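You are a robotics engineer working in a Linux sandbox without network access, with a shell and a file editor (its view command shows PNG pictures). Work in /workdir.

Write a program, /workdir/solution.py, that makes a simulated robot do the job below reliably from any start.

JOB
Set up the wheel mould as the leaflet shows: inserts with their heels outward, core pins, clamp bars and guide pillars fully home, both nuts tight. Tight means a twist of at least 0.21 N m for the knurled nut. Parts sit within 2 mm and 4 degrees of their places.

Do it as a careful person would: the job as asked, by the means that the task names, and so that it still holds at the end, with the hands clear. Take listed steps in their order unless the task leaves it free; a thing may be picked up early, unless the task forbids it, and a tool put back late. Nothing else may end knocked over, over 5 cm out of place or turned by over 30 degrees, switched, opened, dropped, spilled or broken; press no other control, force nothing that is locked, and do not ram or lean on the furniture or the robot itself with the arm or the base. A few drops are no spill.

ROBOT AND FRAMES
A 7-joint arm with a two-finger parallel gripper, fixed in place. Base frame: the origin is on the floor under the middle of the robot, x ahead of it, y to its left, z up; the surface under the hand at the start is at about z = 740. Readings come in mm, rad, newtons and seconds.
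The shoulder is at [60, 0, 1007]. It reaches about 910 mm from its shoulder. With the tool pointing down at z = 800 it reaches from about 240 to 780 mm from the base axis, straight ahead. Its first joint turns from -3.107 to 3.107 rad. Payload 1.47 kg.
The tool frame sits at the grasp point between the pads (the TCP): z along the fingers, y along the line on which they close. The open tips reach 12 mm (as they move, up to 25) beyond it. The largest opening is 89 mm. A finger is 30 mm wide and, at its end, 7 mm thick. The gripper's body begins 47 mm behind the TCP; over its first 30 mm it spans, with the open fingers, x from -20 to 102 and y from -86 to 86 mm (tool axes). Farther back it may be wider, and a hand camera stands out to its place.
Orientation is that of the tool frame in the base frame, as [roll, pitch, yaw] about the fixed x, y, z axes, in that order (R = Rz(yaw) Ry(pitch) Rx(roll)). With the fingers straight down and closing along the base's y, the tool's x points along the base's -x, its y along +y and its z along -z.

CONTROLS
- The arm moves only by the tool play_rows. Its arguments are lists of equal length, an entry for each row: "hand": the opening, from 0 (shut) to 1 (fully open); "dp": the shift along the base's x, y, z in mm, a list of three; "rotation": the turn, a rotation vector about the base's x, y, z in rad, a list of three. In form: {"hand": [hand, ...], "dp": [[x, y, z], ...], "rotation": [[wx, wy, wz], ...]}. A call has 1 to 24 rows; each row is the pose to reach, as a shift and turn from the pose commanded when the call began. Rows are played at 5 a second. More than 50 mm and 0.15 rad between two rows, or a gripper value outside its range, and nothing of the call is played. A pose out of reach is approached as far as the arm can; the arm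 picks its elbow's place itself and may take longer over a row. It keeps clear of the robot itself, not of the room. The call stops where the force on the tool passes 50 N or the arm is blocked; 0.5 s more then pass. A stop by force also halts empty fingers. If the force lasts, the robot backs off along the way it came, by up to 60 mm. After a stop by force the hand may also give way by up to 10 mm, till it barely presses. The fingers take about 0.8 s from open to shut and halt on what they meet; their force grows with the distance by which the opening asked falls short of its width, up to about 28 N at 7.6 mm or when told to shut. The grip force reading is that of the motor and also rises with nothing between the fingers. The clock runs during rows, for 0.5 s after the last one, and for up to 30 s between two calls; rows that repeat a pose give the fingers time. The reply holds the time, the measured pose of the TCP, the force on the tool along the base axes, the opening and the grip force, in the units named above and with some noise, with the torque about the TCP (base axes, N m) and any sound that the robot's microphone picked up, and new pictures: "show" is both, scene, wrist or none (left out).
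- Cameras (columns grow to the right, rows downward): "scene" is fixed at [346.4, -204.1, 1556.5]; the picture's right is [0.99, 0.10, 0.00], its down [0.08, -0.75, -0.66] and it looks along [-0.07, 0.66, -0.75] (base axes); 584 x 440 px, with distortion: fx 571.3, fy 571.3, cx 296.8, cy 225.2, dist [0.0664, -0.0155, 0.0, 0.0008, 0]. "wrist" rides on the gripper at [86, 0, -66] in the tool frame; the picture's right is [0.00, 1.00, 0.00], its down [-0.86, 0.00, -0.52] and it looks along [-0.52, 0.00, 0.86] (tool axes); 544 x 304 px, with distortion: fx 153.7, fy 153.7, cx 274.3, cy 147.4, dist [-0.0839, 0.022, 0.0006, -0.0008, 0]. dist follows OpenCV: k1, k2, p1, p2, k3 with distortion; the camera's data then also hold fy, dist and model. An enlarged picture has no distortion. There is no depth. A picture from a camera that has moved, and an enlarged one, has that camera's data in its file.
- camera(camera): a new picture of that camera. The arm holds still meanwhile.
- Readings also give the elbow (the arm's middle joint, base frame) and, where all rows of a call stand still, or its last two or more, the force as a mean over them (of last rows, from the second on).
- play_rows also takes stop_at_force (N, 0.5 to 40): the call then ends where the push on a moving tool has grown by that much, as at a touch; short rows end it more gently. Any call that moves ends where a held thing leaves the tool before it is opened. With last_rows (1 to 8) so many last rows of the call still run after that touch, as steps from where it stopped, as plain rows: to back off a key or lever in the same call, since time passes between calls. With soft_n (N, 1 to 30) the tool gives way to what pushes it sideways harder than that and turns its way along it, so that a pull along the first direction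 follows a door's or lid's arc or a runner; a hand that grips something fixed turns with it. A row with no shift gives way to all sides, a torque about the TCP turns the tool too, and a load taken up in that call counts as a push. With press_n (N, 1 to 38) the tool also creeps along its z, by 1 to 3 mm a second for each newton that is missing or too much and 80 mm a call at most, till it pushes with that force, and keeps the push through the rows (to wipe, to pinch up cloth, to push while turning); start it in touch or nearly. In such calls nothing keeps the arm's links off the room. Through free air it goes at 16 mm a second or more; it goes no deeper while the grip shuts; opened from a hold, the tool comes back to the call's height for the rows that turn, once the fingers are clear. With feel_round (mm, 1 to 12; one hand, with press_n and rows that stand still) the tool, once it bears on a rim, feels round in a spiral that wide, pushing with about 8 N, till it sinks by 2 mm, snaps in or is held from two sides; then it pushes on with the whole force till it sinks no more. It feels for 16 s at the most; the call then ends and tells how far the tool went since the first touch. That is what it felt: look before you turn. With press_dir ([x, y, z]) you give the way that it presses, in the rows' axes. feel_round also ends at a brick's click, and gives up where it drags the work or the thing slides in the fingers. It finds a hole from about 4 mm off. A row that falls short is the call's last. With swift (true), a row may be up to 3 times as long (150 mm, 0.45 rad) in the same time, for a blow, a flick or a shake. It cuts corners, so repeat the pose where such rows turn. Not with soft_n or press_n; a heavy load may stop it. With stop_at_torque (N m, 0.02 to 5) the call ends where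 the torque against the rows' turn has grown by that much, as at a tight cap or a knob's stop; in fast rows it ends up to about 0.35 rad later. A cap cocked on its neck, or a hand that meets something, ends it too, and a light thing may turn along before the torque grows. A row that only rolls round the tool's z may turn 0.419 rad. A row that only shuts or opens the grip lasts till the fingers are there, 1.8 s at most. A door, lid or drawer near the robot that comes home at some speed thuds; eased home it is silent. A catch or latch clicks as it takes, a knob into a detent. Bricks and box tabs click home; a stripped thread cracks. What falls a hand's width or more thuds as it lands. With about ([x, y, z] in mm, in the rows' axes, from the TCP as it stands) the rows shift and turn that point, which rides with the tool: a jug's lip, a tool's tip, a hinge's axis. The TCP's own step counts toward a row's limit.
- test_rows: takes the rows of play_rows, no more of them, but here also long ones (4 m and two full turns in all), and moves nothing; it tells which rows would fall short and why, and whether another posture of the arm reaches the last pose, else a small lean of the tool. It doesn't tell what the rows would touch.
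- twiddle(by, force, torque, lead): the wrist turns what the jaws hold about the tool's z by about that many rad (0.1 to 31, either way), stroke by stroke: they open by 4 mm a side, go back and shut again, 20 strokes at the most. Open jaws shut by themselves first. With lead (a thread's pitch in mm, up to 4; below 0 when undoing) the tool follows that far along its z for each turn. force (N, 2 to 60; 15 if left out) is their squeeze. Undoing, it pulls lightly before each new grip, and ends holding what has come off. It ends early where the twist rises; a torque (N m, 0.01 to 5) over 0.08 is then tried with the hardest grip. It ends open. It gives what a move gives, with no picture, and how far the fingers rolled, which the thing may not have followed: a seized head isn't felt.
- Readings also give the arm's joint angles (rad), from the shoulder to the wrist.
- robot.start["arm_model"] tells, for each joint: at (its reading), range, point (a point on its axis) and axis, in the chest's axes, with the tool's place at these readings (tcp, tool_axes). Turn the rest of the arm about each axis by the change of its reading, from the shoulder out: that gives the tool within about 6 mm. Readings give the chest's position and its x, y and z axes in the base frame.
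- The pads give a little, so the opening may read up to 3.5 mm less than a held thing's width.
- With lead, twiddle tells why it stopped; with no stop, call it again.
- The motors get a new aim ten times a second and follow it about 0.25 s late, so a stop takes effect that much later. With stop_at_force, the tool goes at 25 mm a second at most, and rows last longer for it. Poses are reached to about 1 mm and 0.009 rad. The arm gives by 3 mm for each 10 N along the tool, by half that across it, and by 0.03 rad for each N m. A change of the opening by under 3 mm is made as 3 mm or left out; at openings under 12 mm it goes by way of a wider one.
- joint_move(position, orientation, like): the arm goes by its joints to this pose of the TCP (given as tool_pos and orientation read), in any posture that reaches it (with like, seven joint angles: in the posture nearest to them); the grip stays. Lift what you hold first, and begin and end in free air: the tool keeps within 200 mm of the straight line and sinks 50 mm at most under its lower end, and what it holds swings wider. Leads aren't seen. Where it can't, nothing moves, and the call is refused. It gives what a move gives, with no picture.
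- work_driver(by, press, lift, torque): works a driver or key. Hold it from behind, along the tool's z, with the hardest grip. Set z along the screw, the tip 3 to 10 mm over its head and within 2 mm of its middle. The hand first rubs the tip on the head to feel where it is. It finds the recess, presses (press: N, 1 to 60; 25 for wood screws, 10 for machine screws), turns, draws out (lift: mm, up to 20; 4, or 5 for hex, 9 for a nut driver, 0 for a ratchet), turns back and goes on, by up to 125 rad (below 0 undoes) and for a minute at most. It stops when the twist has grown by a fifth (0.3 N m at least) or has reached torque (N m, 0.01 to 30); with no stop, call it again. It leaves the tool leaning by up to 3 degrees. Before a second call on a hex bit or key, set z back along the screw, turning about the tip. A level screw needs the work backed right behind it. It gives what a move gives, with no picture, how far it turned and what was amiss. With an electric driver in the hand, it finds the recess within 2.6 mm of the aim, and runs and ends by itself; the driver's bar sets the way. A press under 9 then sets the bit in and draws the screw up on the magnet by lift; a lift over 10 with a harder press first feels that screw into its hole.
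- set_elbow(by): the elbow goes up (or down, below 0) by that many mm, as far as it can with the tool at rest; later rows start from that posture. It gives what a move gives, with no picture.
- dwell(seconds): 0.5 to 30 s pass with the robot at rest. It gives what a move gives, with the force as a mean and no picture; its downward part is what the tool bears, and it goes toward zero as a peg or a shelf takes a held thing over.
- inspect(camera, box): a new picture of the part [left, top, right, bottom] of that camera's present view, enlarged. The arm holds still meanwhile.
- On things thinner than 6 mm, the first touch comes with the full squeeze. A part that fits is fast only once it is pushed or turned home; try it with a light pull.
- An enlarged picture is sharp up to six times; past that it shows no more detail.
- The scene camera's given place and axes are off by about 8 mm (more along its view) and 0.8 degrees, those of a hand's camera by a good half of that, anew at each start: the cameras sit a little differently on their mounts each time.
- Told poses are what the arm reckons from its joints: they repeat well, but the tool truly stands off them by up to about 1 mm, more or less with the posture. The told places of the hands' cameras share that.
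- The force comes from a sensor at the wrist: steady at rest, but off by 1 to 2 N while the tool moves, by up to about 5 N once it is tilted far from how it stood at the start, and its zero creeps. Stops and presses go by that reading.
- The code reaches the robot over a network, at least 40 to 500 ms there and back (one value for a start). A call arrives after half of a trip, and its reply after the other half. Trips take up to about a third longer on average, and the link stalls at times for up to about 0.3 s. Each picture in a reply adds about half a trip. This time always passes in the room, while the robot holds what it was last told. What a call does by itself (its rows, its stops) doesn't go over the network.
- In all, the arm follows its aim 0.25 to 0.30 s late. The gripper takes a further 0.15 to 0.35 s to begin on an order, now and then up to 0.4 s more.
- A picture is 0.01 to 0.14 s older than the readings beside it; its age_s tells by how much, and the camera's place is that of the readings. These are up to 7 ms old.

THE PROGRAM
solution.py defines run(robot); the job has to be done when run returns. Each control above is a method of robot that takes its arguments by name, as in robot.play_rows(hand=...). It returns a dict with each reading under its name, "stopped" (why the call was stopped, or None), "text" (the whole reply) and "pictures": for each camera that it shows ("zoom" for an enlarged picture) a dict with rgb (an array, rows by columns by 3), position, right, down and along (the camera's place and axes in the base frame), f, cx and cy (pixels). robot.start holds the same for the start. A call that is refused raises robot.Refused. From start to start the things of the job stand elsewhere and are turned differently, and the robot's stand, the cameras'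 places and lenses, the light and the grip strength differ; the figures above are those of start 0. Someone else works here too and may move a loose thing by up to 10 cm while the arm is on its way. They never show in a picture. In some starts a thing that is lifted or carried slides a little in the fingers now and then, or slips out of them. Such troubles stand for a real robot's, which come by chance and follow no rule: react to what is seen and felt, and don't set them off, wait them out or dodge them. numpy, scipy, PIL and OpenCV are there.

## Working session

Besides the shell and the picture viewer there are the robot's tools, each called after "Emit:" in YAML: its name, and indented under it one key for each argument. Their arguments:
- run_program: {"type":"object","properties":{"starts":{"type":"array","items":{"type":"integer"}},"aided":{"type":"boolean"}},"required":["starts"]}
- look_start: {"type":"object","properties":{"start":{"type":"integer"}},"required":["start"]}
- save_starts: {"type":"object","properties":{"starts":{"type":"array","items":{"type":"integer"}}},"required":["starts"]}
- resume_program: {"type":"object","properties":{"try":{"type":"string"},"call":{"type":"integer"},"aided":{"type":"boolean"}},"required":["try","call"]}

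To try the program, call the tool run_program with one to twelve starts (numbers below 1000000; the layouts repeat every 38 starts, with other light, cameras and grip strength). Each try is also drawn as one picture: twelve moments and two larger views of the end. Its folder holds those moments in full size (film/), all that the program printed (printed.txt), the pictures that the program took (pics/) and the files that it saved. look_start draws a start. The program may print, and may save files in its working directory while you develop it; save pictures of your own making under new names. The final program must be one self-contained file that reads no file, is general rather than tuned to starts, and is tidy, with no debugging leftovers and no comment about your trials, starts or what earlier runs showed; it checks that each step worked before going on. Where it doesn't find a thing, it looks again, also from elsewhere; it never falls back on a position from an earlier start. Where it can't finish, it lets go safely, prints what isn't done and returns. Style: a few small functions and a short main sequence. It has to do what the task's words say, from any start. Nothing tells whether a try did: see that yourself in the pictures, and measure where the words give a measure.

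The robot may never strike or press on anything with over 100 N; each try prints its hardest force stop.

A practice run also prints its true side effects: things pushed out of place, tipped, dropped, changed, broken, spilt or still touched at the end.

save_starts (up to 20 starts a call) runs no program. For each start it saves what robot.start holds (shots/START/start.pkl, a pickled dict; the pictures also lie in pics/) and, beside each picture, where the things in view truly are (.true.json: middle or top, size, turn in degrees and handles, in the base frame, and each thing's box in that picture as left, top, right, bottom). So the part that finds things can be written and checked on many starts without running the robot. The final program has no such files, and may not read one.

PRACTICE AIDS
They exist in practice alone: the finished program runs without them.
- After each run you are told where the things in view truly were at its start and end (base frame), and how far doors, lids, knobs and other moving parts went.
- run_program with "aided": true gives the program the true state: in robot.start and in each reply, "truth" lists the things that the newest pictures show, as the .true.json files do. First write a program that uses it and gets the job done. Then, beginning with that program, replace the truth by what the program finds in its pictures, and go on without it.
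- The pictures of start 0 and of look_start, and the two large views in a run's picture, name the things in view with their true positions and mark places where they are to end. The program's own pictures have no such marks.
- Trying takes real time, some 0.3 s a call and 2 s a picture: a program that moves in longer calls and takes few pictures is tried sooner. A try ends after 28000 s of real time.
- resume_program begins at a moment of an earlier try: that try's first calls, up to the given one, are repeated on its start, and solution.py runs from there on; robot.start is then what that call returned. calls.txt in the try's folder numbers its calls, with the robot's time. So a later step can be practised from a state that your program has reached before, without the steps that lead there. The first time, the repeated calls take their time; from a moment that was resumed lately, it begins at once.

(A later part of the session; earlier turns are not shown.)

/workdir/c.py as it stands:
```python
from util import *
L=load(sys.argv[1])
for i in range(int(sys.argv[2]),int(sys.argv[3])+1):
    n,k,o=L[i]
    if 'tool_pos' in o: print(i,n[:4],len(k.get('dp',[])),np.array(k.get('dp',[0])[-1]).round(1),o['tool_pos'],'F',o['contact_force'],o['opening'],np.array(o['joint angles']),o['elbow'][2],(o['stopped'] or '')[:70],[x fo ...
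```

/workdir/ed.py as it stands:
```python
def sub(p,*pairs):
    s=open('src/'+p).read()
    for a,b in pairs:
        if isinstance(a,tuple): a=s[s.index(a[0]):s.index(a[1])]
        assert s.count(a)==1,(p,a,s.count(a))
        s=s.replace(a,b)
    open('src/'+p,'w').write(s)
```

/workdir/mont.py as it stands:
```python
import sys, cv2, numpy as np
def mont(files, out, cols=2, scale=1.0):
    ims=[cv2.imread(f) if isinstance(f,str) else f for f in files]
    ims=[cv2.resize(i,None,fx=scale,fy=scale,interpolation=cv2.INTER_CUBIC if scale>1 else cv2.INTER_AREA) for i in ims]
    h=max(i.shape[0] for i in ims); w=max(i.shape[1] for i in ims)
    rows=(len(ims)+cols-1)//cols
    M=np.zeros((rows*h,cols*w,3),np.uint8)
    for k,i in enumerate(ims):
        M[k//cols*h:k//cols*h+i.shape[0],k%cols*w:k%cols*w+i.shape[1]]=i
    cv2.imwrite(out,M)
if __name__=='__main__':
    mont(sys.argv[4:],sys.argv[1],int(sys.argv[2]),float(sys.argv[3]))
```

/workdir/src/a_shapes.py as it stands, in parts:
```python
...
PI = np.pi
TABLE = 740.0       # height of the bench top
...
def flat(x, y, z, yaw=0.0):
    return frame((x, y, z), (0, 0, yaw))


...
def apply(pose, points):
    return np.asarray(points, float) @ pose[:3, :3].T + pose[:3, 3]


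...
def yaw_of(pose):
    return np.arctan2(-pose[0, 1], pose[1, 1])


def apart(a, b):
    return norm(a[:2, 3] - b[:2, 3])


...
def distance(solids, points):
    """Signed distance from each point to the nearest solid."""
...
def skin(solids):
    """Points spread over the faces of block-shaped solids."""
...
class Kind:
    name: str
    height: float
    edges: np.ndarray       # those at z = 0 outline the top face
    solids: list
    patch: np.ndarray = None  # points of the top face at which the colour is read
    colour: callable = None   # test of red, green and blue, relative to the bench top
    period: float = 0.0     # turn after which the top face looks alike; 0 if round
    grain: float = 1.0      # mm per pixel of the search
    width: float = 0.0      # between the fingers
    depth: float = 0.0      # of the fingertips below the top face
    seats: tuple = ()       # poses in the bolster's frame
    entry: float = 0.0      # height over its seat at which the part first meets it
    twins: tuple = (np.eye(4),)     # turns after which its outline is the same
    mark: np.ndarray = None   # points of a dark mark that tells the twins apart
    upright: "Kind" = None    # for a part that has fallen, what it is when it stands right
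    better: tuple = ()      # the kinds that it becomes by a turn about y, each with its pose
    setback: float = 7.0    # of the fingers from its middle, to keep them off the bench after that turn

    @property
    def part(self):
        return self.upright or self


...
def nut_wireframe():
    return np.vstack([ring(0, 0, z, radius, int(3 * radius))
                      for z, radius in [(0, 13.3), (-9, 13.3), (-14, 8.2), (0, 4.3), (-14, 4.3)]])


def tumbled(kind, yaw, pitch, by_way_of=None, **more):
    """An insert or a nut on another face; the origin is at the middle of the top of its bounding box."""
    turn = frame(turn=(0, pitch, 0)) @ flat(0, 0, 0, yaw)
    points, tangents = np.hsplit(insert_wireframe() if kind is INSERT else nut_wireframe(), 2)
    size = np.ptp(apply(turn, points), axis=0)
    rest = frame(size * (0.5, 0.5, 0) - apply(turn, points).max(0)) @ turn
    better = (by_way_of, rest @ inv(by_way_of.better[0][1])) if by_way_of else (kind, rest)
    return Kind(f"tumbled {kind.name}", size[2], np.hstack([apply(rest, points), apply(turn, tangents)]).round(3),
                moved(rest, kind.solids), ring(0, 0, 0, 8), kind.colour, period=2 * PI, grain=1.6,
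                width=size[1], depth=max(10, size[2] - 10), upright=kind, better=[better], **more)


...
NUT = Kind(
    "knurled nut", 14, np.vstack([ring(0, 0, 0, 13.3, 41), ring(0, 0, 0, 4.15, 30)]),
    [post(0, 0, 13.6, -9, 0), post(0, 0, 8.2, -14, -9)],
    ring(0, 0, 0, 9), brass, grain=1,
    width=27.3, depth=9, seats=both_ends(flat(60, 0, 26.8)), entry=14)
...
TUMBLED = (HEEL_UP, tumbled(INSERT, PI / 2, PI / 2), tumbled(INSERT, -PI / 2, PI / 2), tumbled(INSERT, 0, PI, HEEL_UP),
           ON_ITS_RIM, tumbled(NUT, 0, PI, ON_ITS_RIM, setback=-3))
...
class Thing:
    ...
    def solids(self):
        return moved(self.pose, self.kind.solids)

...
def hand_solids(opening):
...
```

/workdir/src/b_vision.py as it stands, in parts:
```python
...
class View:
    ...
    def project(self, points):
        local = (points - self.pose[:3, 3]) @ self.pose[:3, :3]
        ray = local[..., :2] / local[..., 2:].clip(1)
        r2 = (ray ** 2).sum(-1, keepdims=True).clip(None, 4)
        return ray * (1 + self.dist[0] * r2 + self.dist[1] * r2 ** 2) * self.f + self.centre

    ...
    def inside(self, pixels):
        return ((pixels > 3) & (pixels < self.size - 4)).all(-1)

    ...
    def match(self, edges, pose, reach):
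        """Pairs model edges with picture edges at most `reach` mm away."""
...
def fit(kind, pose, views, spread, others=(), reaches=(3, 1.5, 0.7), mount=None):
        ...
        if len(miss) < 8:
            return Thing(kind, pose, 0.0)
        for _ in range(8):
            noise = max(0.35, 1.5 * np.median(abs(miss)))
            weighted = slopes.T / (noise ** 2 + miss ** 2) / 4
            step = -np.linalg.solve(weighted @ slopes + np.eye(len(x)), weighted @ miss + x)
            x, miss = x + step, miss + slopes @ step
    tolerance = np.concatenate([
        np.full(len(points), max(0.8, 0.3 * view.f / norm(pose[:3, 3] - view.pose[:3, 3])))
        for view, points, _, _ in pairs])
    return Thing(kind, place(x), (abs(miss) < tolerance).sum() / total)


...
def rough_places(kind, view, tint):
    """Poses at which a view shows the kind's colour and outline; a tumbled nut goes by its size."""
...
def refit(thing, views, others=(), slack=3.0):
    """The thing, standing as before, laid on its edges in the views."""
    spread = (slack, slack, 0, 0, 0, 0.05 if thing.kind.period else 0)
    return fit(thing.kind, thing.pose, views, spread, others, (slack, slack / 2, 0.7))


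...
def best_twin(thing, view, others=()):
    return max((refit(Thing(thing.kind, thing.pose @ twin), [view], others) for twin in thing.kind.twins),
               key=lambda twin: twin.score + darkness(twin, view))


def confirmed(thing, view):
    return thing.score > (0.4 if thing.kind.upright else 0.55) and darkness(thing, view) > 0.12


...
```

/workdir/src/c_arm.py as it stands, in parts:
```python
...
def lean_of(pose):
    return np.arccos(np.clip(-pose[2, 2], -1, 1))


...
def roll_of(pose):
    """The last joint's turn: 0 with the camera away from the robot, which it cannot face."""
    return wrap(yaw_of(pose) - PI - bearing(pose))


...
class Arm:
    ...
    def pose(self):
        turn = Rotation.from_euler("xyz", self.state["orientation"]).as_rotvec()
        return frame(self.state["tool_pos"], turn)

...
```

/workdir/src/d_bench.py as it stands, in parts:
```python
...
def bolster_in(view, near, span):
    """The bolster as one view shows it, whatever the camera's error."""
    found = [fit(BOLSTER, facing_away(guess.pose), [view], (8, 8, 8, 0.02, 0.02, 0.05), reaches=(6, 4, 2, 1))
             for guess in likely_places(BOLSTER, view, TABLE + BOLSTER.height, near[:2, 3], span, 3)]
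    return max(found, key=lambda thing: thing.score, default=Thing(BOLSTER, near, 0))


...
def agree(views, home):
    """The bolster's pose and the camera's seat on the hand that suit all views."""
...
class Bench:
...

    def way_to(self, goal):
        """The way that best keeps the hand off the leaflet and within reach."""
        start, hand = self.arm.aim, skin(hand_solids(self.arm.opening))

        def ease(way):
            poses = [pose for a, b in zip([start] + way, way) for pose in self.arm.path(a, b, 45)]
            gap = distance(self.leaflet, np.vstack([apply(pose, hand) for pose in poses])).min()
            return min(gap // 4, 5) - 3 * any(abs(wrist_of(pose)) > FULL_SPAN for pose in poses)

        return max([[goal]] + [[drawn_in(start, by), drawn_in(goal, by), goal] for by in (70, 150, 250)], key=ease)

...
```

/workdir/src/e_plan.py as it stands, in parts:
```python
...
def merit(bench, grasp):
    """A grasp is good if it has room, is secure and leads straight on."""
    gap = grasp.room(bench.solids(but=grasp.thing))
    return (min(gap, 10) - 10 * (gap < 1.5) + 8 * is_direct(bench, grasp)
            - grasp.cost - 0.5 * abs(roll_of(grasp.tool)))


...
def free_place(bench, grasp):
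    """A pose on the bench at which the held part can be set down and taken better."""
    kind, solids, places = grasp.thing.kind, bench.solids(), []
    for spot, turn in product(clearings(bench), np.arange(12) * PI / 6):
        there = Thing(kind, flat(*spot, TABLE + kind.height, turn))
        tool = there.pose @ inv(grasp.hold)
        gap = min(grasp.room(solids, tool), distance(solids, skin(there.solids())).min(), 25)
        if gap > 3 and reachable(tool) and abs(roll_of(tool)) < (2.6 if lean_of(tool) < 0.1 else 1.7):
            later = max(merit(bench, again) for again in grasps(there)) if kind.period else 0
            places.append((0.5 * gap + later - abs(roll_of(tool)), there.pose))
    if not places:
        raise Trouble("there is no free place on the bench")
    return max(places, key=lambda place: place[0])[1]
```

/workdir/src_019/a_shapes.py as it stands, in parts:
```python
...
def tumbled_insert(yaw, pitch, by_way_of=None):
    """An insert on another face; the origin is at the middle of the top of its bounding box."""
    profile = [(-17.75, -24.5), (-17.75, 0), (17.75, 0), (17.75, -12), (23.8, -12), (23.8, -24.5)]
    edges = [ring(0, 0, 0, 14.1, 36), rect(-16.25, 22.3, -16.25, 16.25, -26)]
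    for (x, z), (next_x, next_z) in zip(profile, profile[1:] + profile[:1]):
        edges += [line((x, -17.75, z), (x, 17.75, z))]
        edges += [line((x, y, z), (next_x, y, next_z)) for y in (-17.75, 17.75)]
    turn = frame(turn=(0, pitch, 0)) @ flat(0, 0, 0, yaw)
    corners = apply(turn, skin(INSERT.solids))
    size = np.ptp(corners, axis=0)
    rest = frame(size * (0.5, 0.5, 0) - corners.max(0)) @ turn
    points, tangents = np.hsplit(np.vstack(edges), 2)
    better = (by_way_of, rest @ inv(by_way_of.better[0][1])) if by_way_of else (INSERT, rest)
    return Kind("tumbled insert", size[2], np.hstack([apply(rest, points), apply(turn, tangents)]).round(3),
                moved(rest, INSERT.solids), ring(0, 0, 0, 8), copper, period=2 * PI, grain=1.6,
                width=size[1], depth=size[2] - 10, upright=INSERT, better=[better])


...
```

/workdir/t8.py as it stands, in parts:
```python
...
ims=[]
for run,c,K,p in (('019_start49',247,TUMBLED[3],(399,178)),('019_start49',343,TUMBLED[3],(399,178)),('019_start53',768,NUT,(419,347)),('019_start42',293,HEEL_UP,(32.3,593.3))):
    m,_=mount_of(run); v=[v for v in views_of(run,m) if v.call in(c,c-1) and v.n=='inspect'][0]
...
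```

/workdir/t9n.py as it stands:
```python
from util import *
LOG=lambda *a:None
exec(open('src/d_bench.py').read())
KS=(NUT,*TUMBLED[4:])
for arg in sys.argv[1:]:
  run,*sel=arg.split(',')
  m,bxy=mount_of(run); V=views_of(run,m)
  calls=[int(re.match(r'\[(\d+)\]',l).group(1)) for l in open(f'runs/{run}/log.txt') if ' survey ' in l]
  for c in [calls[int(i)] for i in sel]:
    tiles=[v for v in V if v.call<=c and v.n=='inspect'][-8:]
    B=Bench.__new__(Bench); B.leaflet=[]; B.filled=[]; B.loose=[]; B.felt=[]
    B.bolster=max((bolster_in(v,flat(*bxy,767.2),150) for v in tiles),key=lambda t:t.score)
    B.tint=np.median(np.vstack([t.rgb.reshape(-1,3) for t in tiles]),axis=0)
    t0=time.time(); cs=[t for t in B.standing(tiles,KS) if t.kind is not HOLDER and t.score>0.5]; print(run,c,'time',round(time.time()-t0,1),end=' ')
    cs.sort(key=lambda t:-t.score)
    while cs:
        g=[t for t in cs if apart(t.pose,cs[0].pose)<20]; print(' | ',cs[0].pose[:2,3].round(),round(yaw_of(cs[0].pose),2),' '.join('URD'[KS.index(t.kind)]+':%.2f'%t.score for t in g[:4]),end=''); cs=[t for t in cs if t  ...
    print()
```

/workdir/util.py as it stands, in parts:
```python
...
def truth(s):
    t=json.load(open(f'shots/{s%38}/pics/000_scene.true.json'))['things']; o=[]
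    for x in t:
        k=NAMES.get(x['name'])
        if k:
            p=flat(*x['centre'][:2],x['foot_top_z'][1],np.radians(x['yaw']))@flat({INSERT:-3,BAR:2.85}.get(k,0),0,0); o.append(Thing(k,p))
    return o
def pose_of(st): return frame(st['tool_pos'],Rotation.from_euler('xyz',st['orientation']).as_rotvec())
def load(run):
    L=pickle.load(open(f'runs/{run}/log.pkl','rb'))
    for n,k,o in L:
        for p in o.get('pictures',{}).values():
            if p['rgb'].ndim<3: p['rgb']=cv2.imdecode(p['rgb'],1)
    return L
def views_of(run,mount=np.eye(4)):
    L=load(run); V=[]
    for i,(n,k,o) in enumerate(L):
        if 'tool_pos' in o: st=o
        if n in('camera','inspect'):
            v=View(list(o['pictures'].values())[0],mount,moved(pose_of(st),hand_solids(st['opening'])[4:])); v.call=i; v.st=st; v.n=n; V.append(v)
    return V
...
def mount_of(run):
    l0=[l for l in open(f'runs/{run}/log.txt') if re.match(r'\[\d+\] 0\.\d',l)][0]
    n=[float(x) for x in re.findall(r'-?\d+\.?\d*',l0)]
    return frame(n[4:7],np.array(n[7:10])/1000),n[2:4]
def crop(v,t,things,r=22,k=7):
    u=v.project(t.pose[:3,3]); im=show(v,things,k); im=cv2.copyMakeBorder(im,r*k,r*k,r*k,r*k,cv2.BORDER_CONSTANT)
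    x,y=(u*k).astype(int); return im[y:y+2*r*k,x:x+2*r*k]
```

View /workdir/v/a.png

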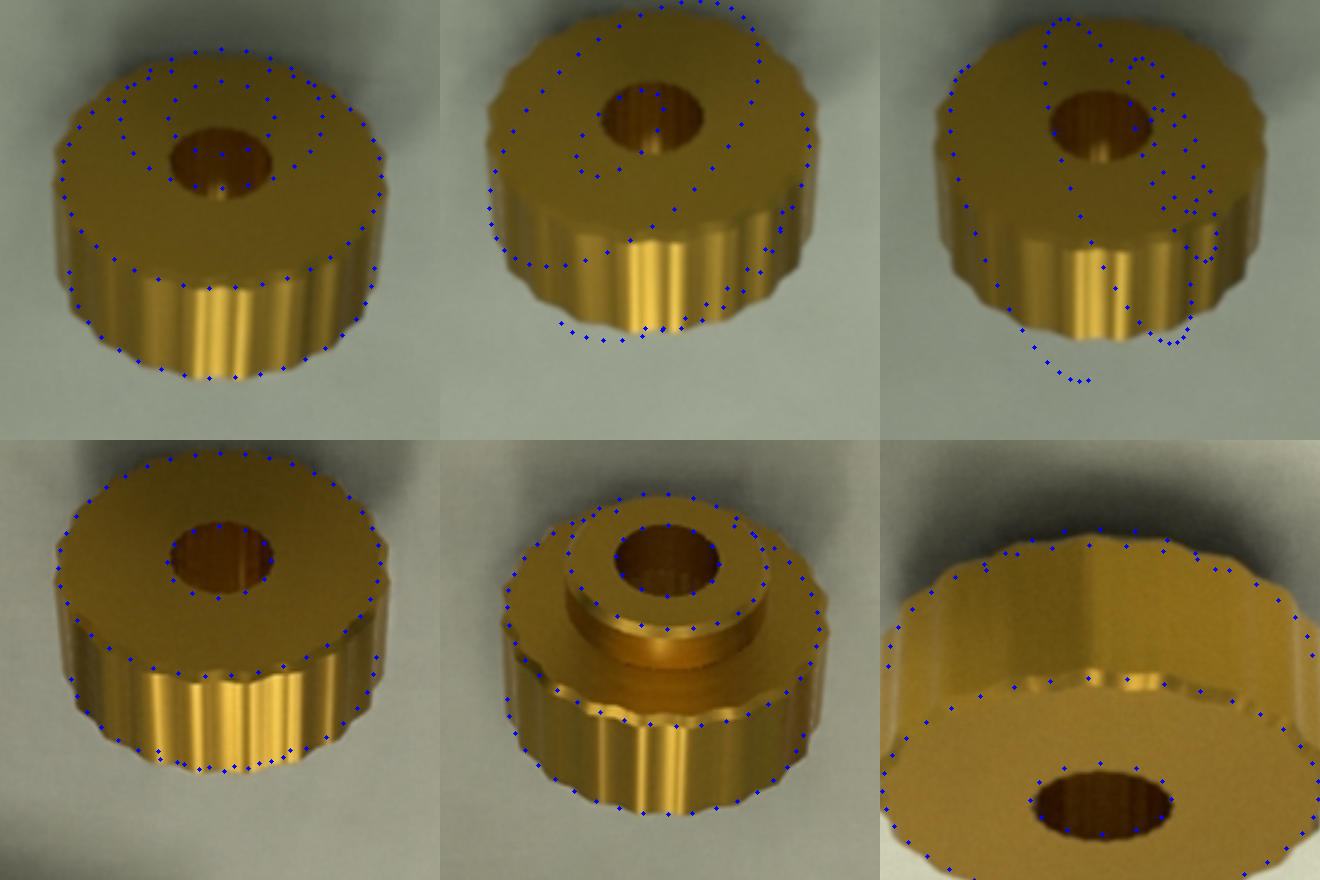

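```bash
cd /workdir; python3 - <<'E'
from util import *
L=load('023_start0'); T=truth(0)
P=pose_of(L[112][2]); print(P, lean_of(P), L[112][2]['torque'], L[112][2]['contact_force'])
H=hand_solids(26.5)
for t in T:
    d=[distance(t.solids(),apply(P,skin([h]))).min() for h in H]
    if min(d)<40: print(t.kind.name,t.pose[:3,3],np.array(d))
print([apply(P,skin([h]))[:,2].min().round(1) for h in H])
E
grep -v elbow runs/023_start0/log.txt | sed -n 8,22p | cut -c1-160
```

```text
[[ -0.73   0.5    0.47  77.2 ]
 [  0.43   0.87  -0.25 572.  ]
 [ -0.53   0.01  -0.85 789.  ]
 [  0.     0.     0.     1.  ]] 0.560246776307431 [0.7, 1.4, 0.19] [1.1, -1.8, 12.5]
[np.float64(816.4), np.float64(832.1), np.float64(773.3), np.float64(886.1), np.float64(760.7), np.float64(767.5), np.float64(792.9), np.float64(803.0), np.float64(760.2), np.float64(766.9), np.float64(792.1), np.float64(802.0)]
[68] GRASP tumbled knurled nut 14.0 True [194.65 358.47] -1.72 0.61
[72] sight 0.31 [-0.09  0.37] 0.0
[72] TROUBLE in setup the tumbled knurled nut is not where it was
[72] SETUP DONE
[91] follow 0.97 [ 0.26  0.45 -1.45]
[91] survey 15 ['bar0.83', 'nut0.83', 'lar0.80', 'nut0.74']
[91] NUTS [('knurled nut', 14, np.float64(0.83)), ('knurled nut', 14, np.float64(0.74))]
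[96] sight 0.76 [ 1.22 -0.16] 0.0
[97] GRASP tumbled knurled nut 14.0 True [196.86 357.59] -1.24 0.96
[103] sight 0.92 [0.1  0.48] 0.0
[106] aside [-254.57  -56.51] 1.08 0.61
[113] TROUBLE in setup the arm fell short of its aim
[113] SETUP DONE
[114] aside [-254.57  -56.51] -1.53 0.96
[120] set True 0.0
```

```bash
cd /workdir; cat > e1.py <<'E'
from ed import sub
sub('a_shapes.py',
('[(0, 13.3), (-9, 13.3), (-14, 8.2), (0, 4.3), (-14, 4.3)]','[(-0.3, 13.6), (-8.7, 13.6), (-14, 8.2), (0, 4.2), (-14, 4.2)]'),
('''    grain: float = 1.0      # mm per pixel of the search
''','''    grain: float = 1.0      # mm per pixel of the search
    rough: float = 0.3      # by which its edges may stray from those listed
'''),
('period=2 * PI, grain=1.6,\n                width=size[1]','period=2 * PI, grain=1.6, rough=0.5,\n                width=size[1]'))
sub('b_vision.py',('max(0.8, 0.3 * view.f','max(0.8, kind.rough * view.f'))
sub('d_bench.py',('''    def way_to(self''','''    def exposed(self, tool):
        """Whether the hand's camera would hang low outside the area that is known."""
        camera = apply(tool, (95, 0, -47))
        return camera[2] < TABLE + 65 and self.area.find_simplex(camera[:2]) < 0

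    def way_to(self'''))
sub('e_plan.py',('''            - grasp.cost - 0.5''','''            - 6 * bench.exposed(grasp.tool) - grasp.cost - 0.5'''),
('0.5 * gap + later - abs(roll_of(tool))','0.5 * gap + later - abs(roll_of(tool)) - 20 * bench.exposed(tool)'))
E
python3 e1.py; sh b.sh; OMP_NUM_THREADS=1 python3 t14.py;  OMP_NUM_THREADS=1 python3 t9n.py 022_start90,-1 019_start53,-2,-3 021_start77,1 019_start40,1
```

```text
1386 solution.py
0.8 [416.69 242.  ] -0.019414069657551453 4.549851044788975
0.775 [416.4  242.28] -0.020822877983461153 4.51664134117443
0.8125 [416.89 242.21] -0.02416226341627639 4.539758208703873
0.9125 [458.63 337.97] -0.5175296042239702 4.579487397300935
0.8645833333333334 [467.12 331.25] -0.5214021766043054 4.544409103142856
0.7228915662650602 [194.43 359.19] 2.238718078600215e-06 6.7580697731576
022_start90 700 time 3.7  |  [323. 378.] -1.16 R:0.74 U:0.66 D:0.58 U:0.56
019_start53 886 time 5.2  |  [418. 346.] 0.0 D:0.78 U:0.76 R:0.58 R:0.57
019_start53 861 time 4.0  |  [418. 346.] 0.0 D:0.80 U:0.70 R:0.50 R:0.50
021_start77 317 time 4.3  |  [493. 253.] -0.0 U:0.90 R:0.54 D:0.52 |  [714. 346.] -0.0 U:0.68 D:0.65 R:0.52
019_start40 81 time 4.9  |  [404. 254.] -0.0 U:0.80 D:0.70 R:0.55 U:0.53 |  [567. 487.] -0.0 U:0.75 D:0.65
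```

View /workdir/v/a.png

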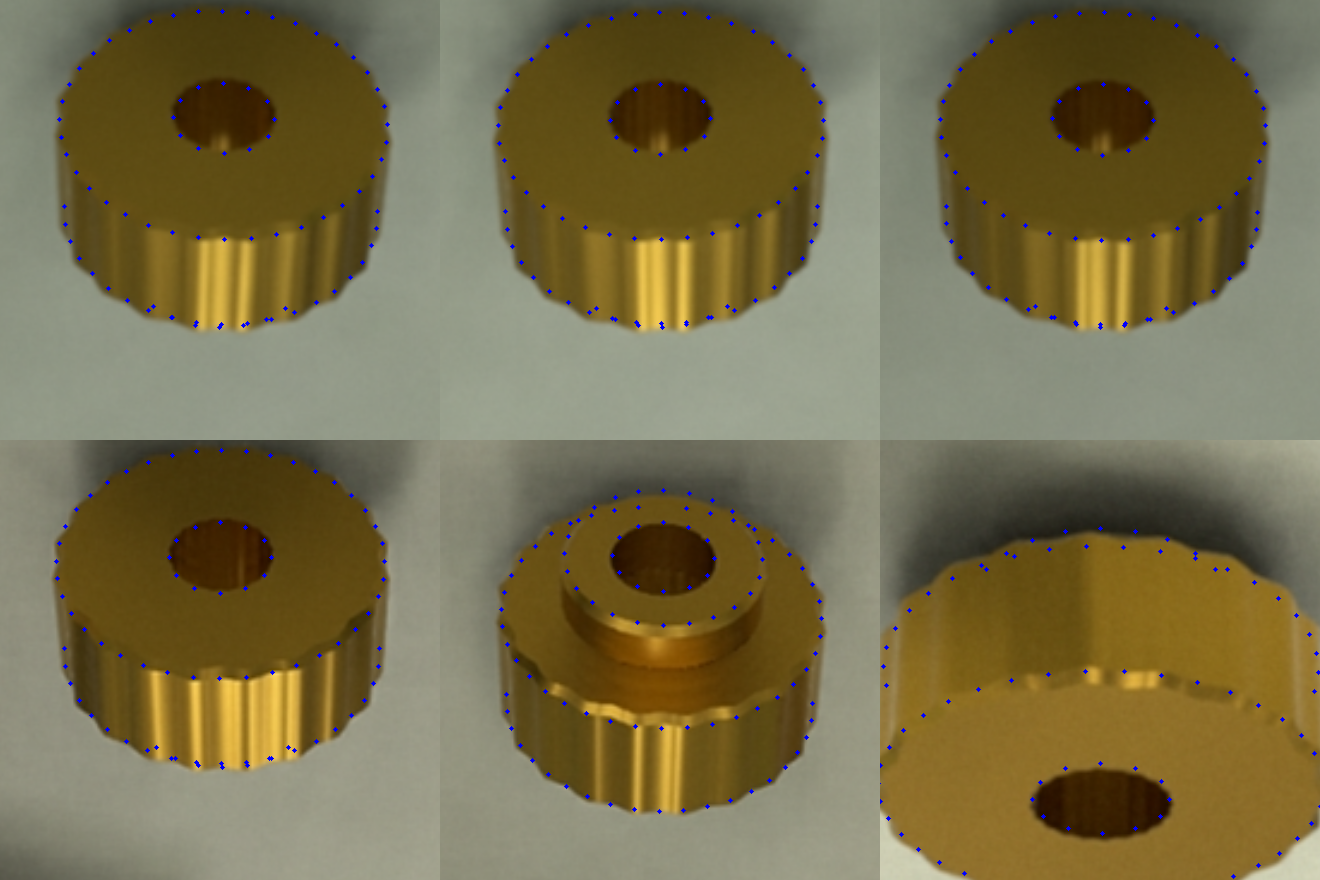

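```bash
cd /workdir; cat > t15.py <<'E'
from util import *
def sights(run,word):
    txt=open(f'runs/{run}/log.txt').read().split('\n'); out=[]
    for i,l in enumerate(txt):
        if 'GRASP '+word in l:
            xy=[float(x) for x in re.findall(r'-?\d+\.?\d*',l[l.rindex('['):l.rindex(']')])]
            prev=[x for x in txt[:i] if ' sight ' in x][-1]; nxt=[x for x in txt[i:] if ' sight ' in x][0]
            out+= [(int(re.match(r'\[(\d+)\]',x).group(1)),xy) for x in (prev,nxt)]
    return out
for run in ('022_start79','022_start86','022_start88'):
    m,_=mount_of(run); V={v.call:v for v in views_of(run,m)}
    for c,xy in sights(run,'knurled'):
        print(run,c,[round(best_twin(Thing(K,flat(*xy,TABLE+K.height)),V[c]).score,2) for K in (NUT,*TUMBLED[4:])])
for run in ('018_start10','018_start3','019_start39','019_start42','019_start53'):
    m,_=mount_of(run); V={v.call:v for v in views_of(run,m)}
    for c,xy in sights(run,'tumbled insert'):
        print(run,c,[round(max(refit(refit(Thing(K,flat(*xy,TABLE+K.height,y)),[V[c]]),[V[c]]).score for y in np.arange(24)*PI/12),2) for K in TUMBLED[:4]])
run='019_start49'; m,_=mount_of(run); V={v.call:v for v in views_of(run,m)}; K=TUMBLED[3]
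for c in (247,272,295,319,343,366): print(c,round(max(refit(Thing(K,flat(398.5,178,TABLE+K.height,y)),[V[c]]).score for y in np.arange(48)*PI/24),2))
E
OMP_NUM_THREADS=1 python3 t15.py
```

```text
022_start79 328 [np.float64(0.85), np.float64(0.32), np.float64(0.49)]
022_start79 333 [np.float64(0.94), np.float64(0.49), np.float64(0.45)]
022_start79 360 [np.float64(0.94), np.float64(0.39), np.float64(0.59)]
022_start79 365 [np.float64(0.93), np.float64(0.49), np.float64(0.43)]
022_start86 357 [np.float64(0.8), np.float64(0.34), np.float64(0.49)]
022_start86 362 [np.float64(0.92), np.float64(0.52), np.float64(0.44)]
022_start86 389 [np.float64(0.7), np.float64(0.27), np.float64(0.53)]
022_start86 394 [np.float64(0.82), np.float64(0.38), np.float64(0.46)]
022_start86 409 [np.float64(0.72), np.float64(0.28), np.float64(0.49)]
022_start86 414 [np.float64(0.86), np.float64(0.5), np.float64(0.44)]
022_start88 367 [np.float64(0.89), np.float64(0.43), np.float64(0.54)]
022_start88 372 [np.float64(0.97), np.float64(0.49), np.float64(0.4)]
022_start88 400 [np.float64(0.8), np.float64(0.35), np.float64(0.49)]
022_start88 405 [np.float64(0.97), np.float64(0.49), np.float64(0.41)]
018_start10 255 [np.float64(0.43), np.float64(1.0), np.float64(0.7), np.float64(0.51)]
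018_start10 260 [np.float64(0.62), np.float64(0.99), np.float64(0.65), np.float64(0.49)]
018_start10 274 [np.float64(0.35), np.float64(0.99), np.float64(0.64), np.float64(0.35)]
018_start10 279 [np.float64(0.62), np.float64(0.98), np.float64(0.72), np.float64(0.39)]
018_start3 174 [np.float64(0.64), np.float64(0.99), np.float64(0.65), np.float64(0.46)]
018_start3 180 [np.float64(0.49), np.float64(0.99), np.float64(0.88), np.float64(0.39)]
018_start3 230 [np.float64(0.64), np.float64(0.91), np.float64(0.65), np.float64(0.3)]
018_start3 237 [np.float64(0.68), np.float64(0.99), np.float64(0.61), np.float64(0.34)]
019_start39 225 [np.float64(0.97), np.float64(0.49), np.float64(0.46), np.float64(0.29)]
019_start39 230 [np.float64(0.89), np.float64(0.41), np.float64(0.47), np.float64(0.41)]
019_start39 245 [np.float64(0.95), np.float64(0.6), np.float64(0.66), np.float64(0.27)]
019_start39 250 [np.float64(0.98), np.float64(0.52), np.float64(0.54), np.float64(0.3)]
019_start42 180 [np.float64(0.99), np.float64(0.46), np.float64(0.67), np.float64(0.57)]
019_start42 185 [np.float64(0.98), np.float64(0.65), np.float64(0.68), np.float64(0.4)]
019_start42 288 [np.float64(0.98), np.float64(0.41), np.float64(0.66), np.float64(0.41)]
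019_start42 293 [np.float64(0.9), np.float64(0.56), np.float64(0.72), np.float64(0.5)]
019_start53 197 [np.float64(0.59), np.float64(0.77), np.float64(0.89), np.float64(0.38)]
019_start53 202 [np.float64(0.41), np.float64(0.9), np.float64(0.99), np.float64(0.38)]
019_start53 216 [np.float64(0.75), np.float64(0.62), np.float64(0.97), np.float64(0.33)]
019_start53 221 [np.float64(0.67), np.float64(0.64), np.float64(0.99), np.float64(0.35)]
247 0.98
272 0.99
295 0.99
319 0.99
343 0.99
366 0.99
```

```bash
cd /workdir; python3 - <<'E'
from ed import sub
sub('b_vision.py',('(0.4 if thing.kind.upright else 0.55)','(0.65 if thing.kind in TUMBLED else 0.55)'))
E
sh b.sh; cat exp3.py >> solution.py
```

```text
1386 solution.py
```

Emit:
run_program:
  starts: [0,3,8,10]

```text
start 0: the program ran to its end; ended at 438 s after 189 calls; force stops 0; side effects: none; picture: runs/024_start0/film.png
truly, at the start (base frame, mm): cavity insert middle [216.0, 623.0, 753.0], turned -172.0 degrees; core pin middle [397.0, 193.0, 755.0], turned 119.0 degrees; cavity insert middle [179.0, 508.0, 753.0], turned 107.0 degrees; core pin middle [368.0, 271.0, 755.0], turned -170.0 degrees; cavity insert middle [135.0, 669.0, 753.0], turned -144.0 degrees; core pin middle [462.0, 200.0, 755.0], turned -81.0 degrees; cavity insert middle [59.0, 424.0, 753.0], turned 33.0 degrees; core pin middle [322.0, 164.0, 755.0], turned -140.0 degrees; clamp bar middle [125.0, 385.0, 746.0], turned 141.0 degrees; guide pillar middle [117.0, 471.0, 775.0], turned -82.0 degrees; clamp bar middle [231.0, 280.0, 746.0], turned 133.0 degrees; guide pillar middle [13.0, 466.0, 775.0], turned -10.0 degrees; knurled nut middle [283.0, 213.0, 747.0], turned 117.0 degrees; knurled nut middle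 [583.0, 284.0, 747.0], turned 136.0 degrees; mould bolster middle [323.0, 423.0, 767.0], turned -45.0 degrees; red tape gun middle [-125.0, 702.0, 769.0], turned -25.0 degrees
truly, at the end (base frame, mm): cavity insert middle [216.0, 623.0, 753.0], turned -172.0 degrees; core pin middle [397.0, 193.0, 755.0], turned 119.0 degrees; cavity insert middle [179.0, 508.0, 753.0], turned 107.0 degrees; core pin middle [368.0, 271.0, 755.0], turned -170.0 degrees; cavity insert middle [135.0, 669.0, 753.0], turned -144.0 degrees; core pin middle [462.0, 200.0, 755.0], turned -81.0 degrees; cavity insert middle [59.0, 424.0, 753.0], turned 33.0 degrees; core pin middle [322.0, 164.0, 755.0], turned -140.0 degrees; clamp bar middle [125.0, 385.0, 746.0], turned 141.0 degrees; guide pillar middle [117.0, 471.0, 775.0], turned -82.0 degrees; clamp bar middle [231.0, 280.0, 746.0], turned 133.0 degrees; guide pillar middle [13.0, 466.0, 775.0], turned -10.0 degrees; knurled nut middle [283.0, 213.0, 747.0], turned 117.0 degrees; knurled nut middle [97.0, 558.0, 747.0], turned -18.0 degrees; red tape gun middle [-125.0, 702.0, 769.0], turned -25.0 degrees; label feeder middle [32.0, 817.0, 777.0], turned -45.0 degrees
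real 462 calls 190

start 3: the program ran to its end; ended at 371 s after 160 calls; force stops 0; side effects: none; picture: runs/024_start3/film.png
truly, at the start (base frame, mm): cavity insert middle [315.0, 377.0, 753.0], turned 75.0 degrees; core pin middle [427.0, -176.0, 755.0], turned 177.0 degrees; cavity insert middle [436.0, 224.0, 753.0], turned 39.0 degrees; core pin middle [599.0, 178.0, 755.0], turned 43.0 degrees; cavity insert middle [556.0, 299.0, 753.0], turned -13.0 degrees; core pin middle [361.0, -45.0, 755.0], turned -179.0 degrees; cavity insert middle [297.0, 231.0, 753.0], turned 34.0 degrees; core pin middle [607.0, -73.0, 755.0], turned -116.0 degrees; clamp bar middle [333.0, -124.0, 746.0], turned 72.0 degrees; guide pillar middle [263.0, 172.0, 775.0], turned -88.0 degrees; clamp bar middle [318.0, 100.0, 746.0], turned -118.0 degrees; guide pillar middle [411.0, 298.0, 775.0], turned -89.0 degrees; knurled nut middle [373.0, 16.0, 747.0], turned 145.0 degrees; knurled nut middle [418.0, -101.0, 747.0], turned 79.0 degrees; mould bolster middle [478.0, 70.0, 767.0], turned -90.0 degrees; core pin holder middle [510.0, -135.0, 750.0], turned -90.0 degrees
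truly, at the end (base frame, mm): cavity insert middle [315.0, 377.0, 753.0], turned 75.0 degrees; core pin middle [427.0, -176.0, 755.0], turned 177.0 degrees; cavity insert middle [436.0, 224.0, 753.0], turned 39.0 degrees; core pin middle [599.0, 178.0, 755.0], turned 43.0 degrees; cavity insert middle [556.0, 299.0, 753.0], turned -13.0 degrees; core pin middle [361.0, -45.0, 755.0], turned -179.0 degrees; cavity insert middle [297.0, 231.0, 753.0], turned 34.0 degrees; core pin middle [607.0, -73.0, 755.0], turned -116.0 degrees; clamp bar middle [333.0, -124.0, 746.0], turned 72.0 degrees; guide pillar middle [263.0, 172.0, 775.0], turned -88.0 degrees; clamp bar middle [318.0, 100.0, 746.0], turned -118.0 degrees; guide pillar middle [411.0, 298.0, 775.0], turned -89.0 degrees; knurled nut middle [373.0, 16.0, 747.0], turned 145.0 degrees; knurled nut middle [521.0, 229.0, 747.0], turned -41.0 degrees; shipping label middle [525.0, 555.0, 815.0], turned -90.0 degrees; mould bolster middle [478.0, 70.0, 767.0], turned -90.0 degrees
real 428 calls 161

start 8: the program ran to its end; ended at 452 s after 226 calls; force stops 0; side effects: none; picture: runs/024_start8/film.png
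truly, at the start (base frame, mm): cavity insert middle [321.0, 386.0, 753.0], turned -41.0 degrees; core pin middle [379.0, 309.0, 755.0], turned 143.0 degrees; cavity insert middle [177.0, 779.0, 753.0], turned -15.0 degrees; core pin middle [419.0, 603.0, 755.0], turned -166.0 degrees; cavity insert middle [80.0, 588.0, 753.0], turned 72.0 degrees; core pin middle [343.0, 332.0, 755.0], turned -108.0 degrees; cavity insert middle [124.0, 482.0, 753.0], turned -39.0 degrees; core pin middle [326.0, 285.0, 755.0], turned 58.0 degrees; clamp bar middle [253.0, 359.0, 746.0], turned 39.0 degrees; guide pillar middle [186.0, 543.0, 775.0], turned -24.0 degrees; clamp bar middle [457.0, 362.0, 746.0], turned -50.0 degrees; guide pillar middle [205.0, 459.0, 775.0], turned -68.0 degrees; knurled nut middle [403.0, 204.0, 747.0], turned 138.0 degrees; knurled nut middle [591.0, 293.0, 747.0], turned 165.0 degrees; mould bolster middle [394.0, 493.0, 767.0], turned -45.0 degrees
truly, at the end (base frame, mm): cavity insert middle [321.0, 386.0, 753.0], turned -41.0 degrees; core pin middle [379.0, 309.0, 755.0], turned 143.0 degrees; cavity insert middle [177.0, 779.0, 753.0], turned -15.0 degrees; core pin middle [419.0, 603.0, 755.0], turned -166.0 degrees; core pin middle [343.0, 332.0, 755.0], turned -108.0 degrees; clamp bar middle [253.0, 359.0, 746.0], turned 39.0 degrees; guide pillar middle [186.0, 543.0, 775.0], turned -24.0 degrees; clamp bar middle [457.0, 362.0, 746.0], turned -50.0 degrees; guide pillar middle [205.0, 459.0, 775.0], turned -68.0 degrees; knurled nut middle [417.0, 237.0, 753.0], turned -147.0 degrees; knurled nut middle [497.0, 279.0, 747.0], turned -77.0 degrees; core pin holder middle [562.0, 371.0, 750.0], turned -45.0 degrees; mould bolster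 middle [394.0, 493.0, 767.0], turned -45.0 degrees
Refused: row 1 steps farther than a row can; nothing moved

real 482 calls 226

start 10: the program ran to its end; ended at 577 s after 245 calls; force stops 0; side effects: none; picture: runs/024_start10/film.png
truly, at the start (base frame, mm): cavity insert middle [420.0, 238.0, 753.0], turned 104.0 degrees; core pin middle [726.0, 184.0, 755.0], turned 153.0 degrees; cavity insert middle [439.0, 111.0, 753.0], turned -54.0 degrees; core pin middle [677.0, 44.0, 755.0], turned 120.0 degrees; cavity insert middle [744.0, 74.0, 753.0], turned -85.0 degrees; core pin middle [728.0, -8.0, 755.0], turned 61.0 degrees; cavity insert middle [537.0, 476.0, 753.0], turned 61.0 degrees; core pin middle [554.0, -29.0, 755.0], turned 67.0 degrees; clamp bar middle [520.0, 221.0, 746.0], turned 7.0 degrees; guide pillar middle [598.0, 395.0, 775.0], turned -122.0 degrees; clamp bar middle [461.0, 33.0, 746.0], turned 65.0 degrees; guide pillar middle [426.0, 385.0, 775.0], turned -85.0 degrees; knurled nut middle [751.0, 232.0, 747.0], turned 17.0 degrees; knurled nut middle [530.0, -102.0, 747.0], turned -127.0 degrees; mould bolster middle [628.0, 170.0, 767.0], turned -90.0 degrees
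truly, at the end (base frame, mm): cavity insert middle [420.0, 238.0, 753.0], turned 104.0 degrees; core pin middle [726.0, 184.0, 755.0], turned 153.0 degrees; cavity insert middle [439.0, 111.0, 753.0], turned -54.0 degrees; core pin middle [677.0, 44.0, 755.0], turned 120.0 degrees; cavity insert middle [744.0, 74.0, 753.0], turned -85.0 degrees; core pin middle [728.0, -8.0, 755.0], turned 61.0 degrees; cavity insert middle [537.0, 476.0, 753.0], turned 61.0 degrees; core pin middle [554.0, -29.0, 755.0], turned 67.0 degrees; clamp bar middle [520.0, 221.0, 746.0], turned 7.0 degrees; guide pillar middle [598.0, 395.0, 775.0], turned -122.0 degrees; clamp bar middle [461.0, 33.0, 746.0], turned 65.0 degrees; guide pillar middle [426.0, 385.0, 775.0], turned -85.0 degrees; knurled nut middle [751.0, 232.0, 747.0], turned 17.0 degrees; knurled nut middle [581.0, 19.0, 747.0], turned -173.0 degrees; core pin holder middle [660.0, -35.0, 750.0], turned -90.0 degrees; mould bolster middle [628.0, 170.0, 767.0], turned -90.0 degrees
real 581 calls 246
```

```bash
cd /workdir; for s in 0 3 8 10; do echo == $s; grep -E "GRASP|TROUB|NUTS|SETUP|RIGHTED|set |sight 0\.[0-6]" runs/024_start$s/log.txt | sed 's/knurled nut/nut/g; s/np.float64//g; s/tumbled/t/g' | cut -c1-120 | head -32; done
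```

```text
== 0
[46] GRASP t nut 14.0 False [581.95 284.11] -0.5 0.0
[59] set True 0.1
[67] GRASP t nut 14.0 True [195.64 358.21] -1.71 0.61
[79] set True 5.96
[85] sight 0.44 [0.18 0.7 ] -0.0
[85] TROUBLE in setup the t nut is not where it was
[85] SETUP DONE
[105] NUTS [('t nut', 27, (0.74)), ('nut', 14, (0.74))]
[110] GRASP t nut 27.2 True [ 97.02 561.71] -1.52 0.96
[122] set True 2.77
[127] RIGHTED
[131] GRASP t nut 14.0 True [ 94.89 557.38] -1.5 0.61
[143] set True 5.01
[146] SETUP DONE
[165] NUTS [('nut', 14, (0.86)), ('t nut', 27, (0.76))]
[170] GRASP t nut 27.2 True [ 97.43 557.86] -1.54 0.96
[182] set True 2.49
[188] RIGHTED
== 3
[43] GRASP t nut 14.0 False [ 418.74 -102.06] 0.28 0.0
[55] set True 0.2
[63] GRASP t nut 14.0 True [521.67 229.49] -1.49 0.61
[70] TROUBLE in setup there is no free place on the bench
[70] SETUP DONE
[76] set True -0.3
[100] NUTS [('nut', 14, (0.87)), ('nut', 14, (0.83))]
[104] GRASP t nut 14.0 False [523.25 228.27] -0.46 0.0
[116] set True -0.3
[124] GRASP t nut 14.0 True [520.94 230.23] -1.5 0.61
[131] TROUBLE in setup there is no free place on the bench
[131] SETUP DONE
[137] set True -0.2
[159] NUTS [('nut', 14, (0.9)), ('nut', 14, (0.81))]
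== 8
[42] GRASP t nut 14.0 False [402.38 204.03] -0.54 0.0
[54] set True -0.1
[61] GRASP t nut 14.0 True [497.   281.27] 1.02 0.96
[74] set True 3.33
[81] GRASP t nut 27.2 True [418.3 235.3] -0.04 0.61
[93] set True 6.5
[96] SETUP DONE
[115] NUTS [('nut', 14, (0.73))]
[119] GRASP t nut 14.0 False [590.54 293.66] -0.51 0.0
[131] set True 0.1
[138] GRASP t nut 14.0 True [497.52 280.83] 1.02 0.96
[151] set True 14.25
[151] TROUBLE in setup the t nut does not meet the bench where it should
[151] SETUP DONE
[158] set True 4.2
[183] NUTS [('nut', 14, (0.82)), ('t nut', 14, (0.75))]
[187] GRASP t nut 14.0 False [479.42 310.73] 0.93 0.5
[199] set True 0.0
[207] GRASP t nut 14.0 True [416.24 237.29] -0.06 0.61
[220] set True 8.51
== 10
[45] GRASP t nut 14.0 False [ 529.9  -102.82] 0.22 0.0
[60] set True -0.3
[69] GRASP t nut 14.0 True [580.4   21.16] -2.12 0.61
[75] sight 0.69 [0.37 1.4 ] -0.0
[84] set True 5.44
[91] sight 0.15 [-0.22 -0.04] -0.0
[91] TROUBLE in setup the t nut is not where it was
[91] SETUP DONE
[110] NUTS [('nut', 14, (0.81)), ('t nut', 27, (0.65))]
[113] sight 0.51 [-0.56  1.  ] 0.0
[113] TROUBLE the t nut is not where it was
[133] NUTS [('nut', 14, (0.84)), ('t nut', 27, (0.74))]
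[138] GRASP t nut 27.2 False [603.6   46.12] -1.1 0.0
[150] set True 0.0
[157] GRASP t nut 27.2 True [449.71 310.3 ] -0.66 0.61
[170] set True 5.36
[175] RIGHTED
[180] GRASP t nut 14.0 True [580.67  20.46] -2.12 0.61
[193] set True 5.81
[196] SETUP DONE
[221] NUTS [('nut', 14, (0.78)), ('t nut', 27, (0.7))]
[226] GRASP t nut 27.2 True [578.04  20.88] -2.06 0.61
[239] set True 5.48
[244] RIGHTED
```

```bash
cd /workdir; tail -24 runs/024_start8/log.txt | grep -v '\^' | cut -c1-150; python3 c.py 024_start8 218 225; cat > t14.py <<'E'
from util import *
def mount2(run):
    V=views_of(run); B=[v for v in V if v.n=='inspect'][1:6]
    home=bolster_in(B[0],flat(*B[0].middle),300).pose; home=flat(*home[:2,3],767.2,yaw_of(home)); agree(B,home); return inv(B[0].told)@B[0].pose
if __name__=='__main__':
  run='024_start8'; V=views_of(run,mount2(run))
  for c in (115,):
    v=[v for v in V if v.call<=c and v.n=='inspect'][-8:]
    tint=np.median(np.vstack([t.rgb.reshape(-1,3) for t in v]),axis=0)
    cr=[]
    for w in v:
        p=np.array([490,285,750.])
        if w.inside(w.project(p)):
            cr.append(crop(w,Thing(NUT,flat(*p)),[],r=50,k=3))
            print([(K.height,g.pose[:2,3].round(),round(best_twin(g,w).score,2)) for K in (NUT,*TUMBLED[4:]) for g in rough_places(K,w,tint) if apart(g.pose,flat(*p))<60])
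  cv2.imwrite('v/a.png',np.hstack(cr))
E
OMP_NUM_THREADS=1 python3 t14.py | sed 's/np.float64//g; s/array//g'
```

```text
  File "solution.py", line 1123, in choose
    bench.travel(at_height(grasp.tool, LOOKOUT))
  File "solution.py", line 863, in travel
    arm.go(*self.way_to(over))
  File "solution.py", line 692, in go
    if stopped := self.move(*way):
  File "solution.py", line 686, in move
    if stopped := self.play(poses[first:first + 24], **options):
  File "solution.py", line 656, in play
    self.state = self.robot.play_rows(**self.rows(poses), **options)
  File "solution.py", line 1371, in f
    o = getattr(s._r, n)(**k); s.log.append((n, k, o))
    return self._answer()
Refused: row 1 steps farther than a row can; nothing moved

218 play 4 [ -0.6   0.6 -67.1] [430.4, 217.9, 788.1] F [0.8, -0.9, -0.6] 27.7 [-0.09  0.51  0.24  2.13  0.84  1.15 -2.57] 1239.3  []
219 play 3 [ -0.3   0.2 -16. ] [430.2, 218.1, 772.0] F [0.6, -0.7, -0.4] 27.7 [-0.09  0.55  0.24  2.12  0.85  1.12 -2.59] 1231.0  []
220 play 14 [  0.   0. -22.] [430.5, 218.2, 766.6] F [0.7, -1.3, 0.6] 27.7 [-0.09  0.56  0.24  2.12  0.85  1.11 -2.6 ] 1228.0 stopped in row 6: the force on the tool changed by as much as was aske ['stopped in row 6']
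221 play 3 [0. 0. 0.] [430.4, 218.3, 766.6] F [1.0, -1.1, 0.2] 27.7 [-0.09  0.56  0.24  2.12  0.85  1.11 -2.6 ] 1228.0  []
222 play 2 [0. 0. 0.] [430.4, 218.3, 766.5] F [0.8, -0.8, 0.0] 34.6 [-0.09  0.56  0.24  2.12  0.85  1.11 -2.6 ] 1228.0  []
223 play 5 [ 0.   0.  97.4] [430.3, 218.1, 864.3] F [0.6, -0.6, -0.2] 34.6 [-0.13  0.32  0.26  2.15  0.83  1.28 -2.46] 1269.0  []
224 play 2 [0. 0. 0.] [430.2, 218.1, 864.1] F [0.6, -0.6, 0.0] 34.6 [-0.13  0.32  0.26  2.15  0.83  1.28 -2.46] 1269.1  []
225 play 24 [-19.2  32.3  31.2] [417.7, 238.2, 883.0] F [0.2, -1.0, -0.7] 34.6 [-0.52 -0.49  1.29  2.62  3.06  0.23 -2.49] 1272.1  ['out of reach, approached as far as the arm can']
[]
[]
[]
```

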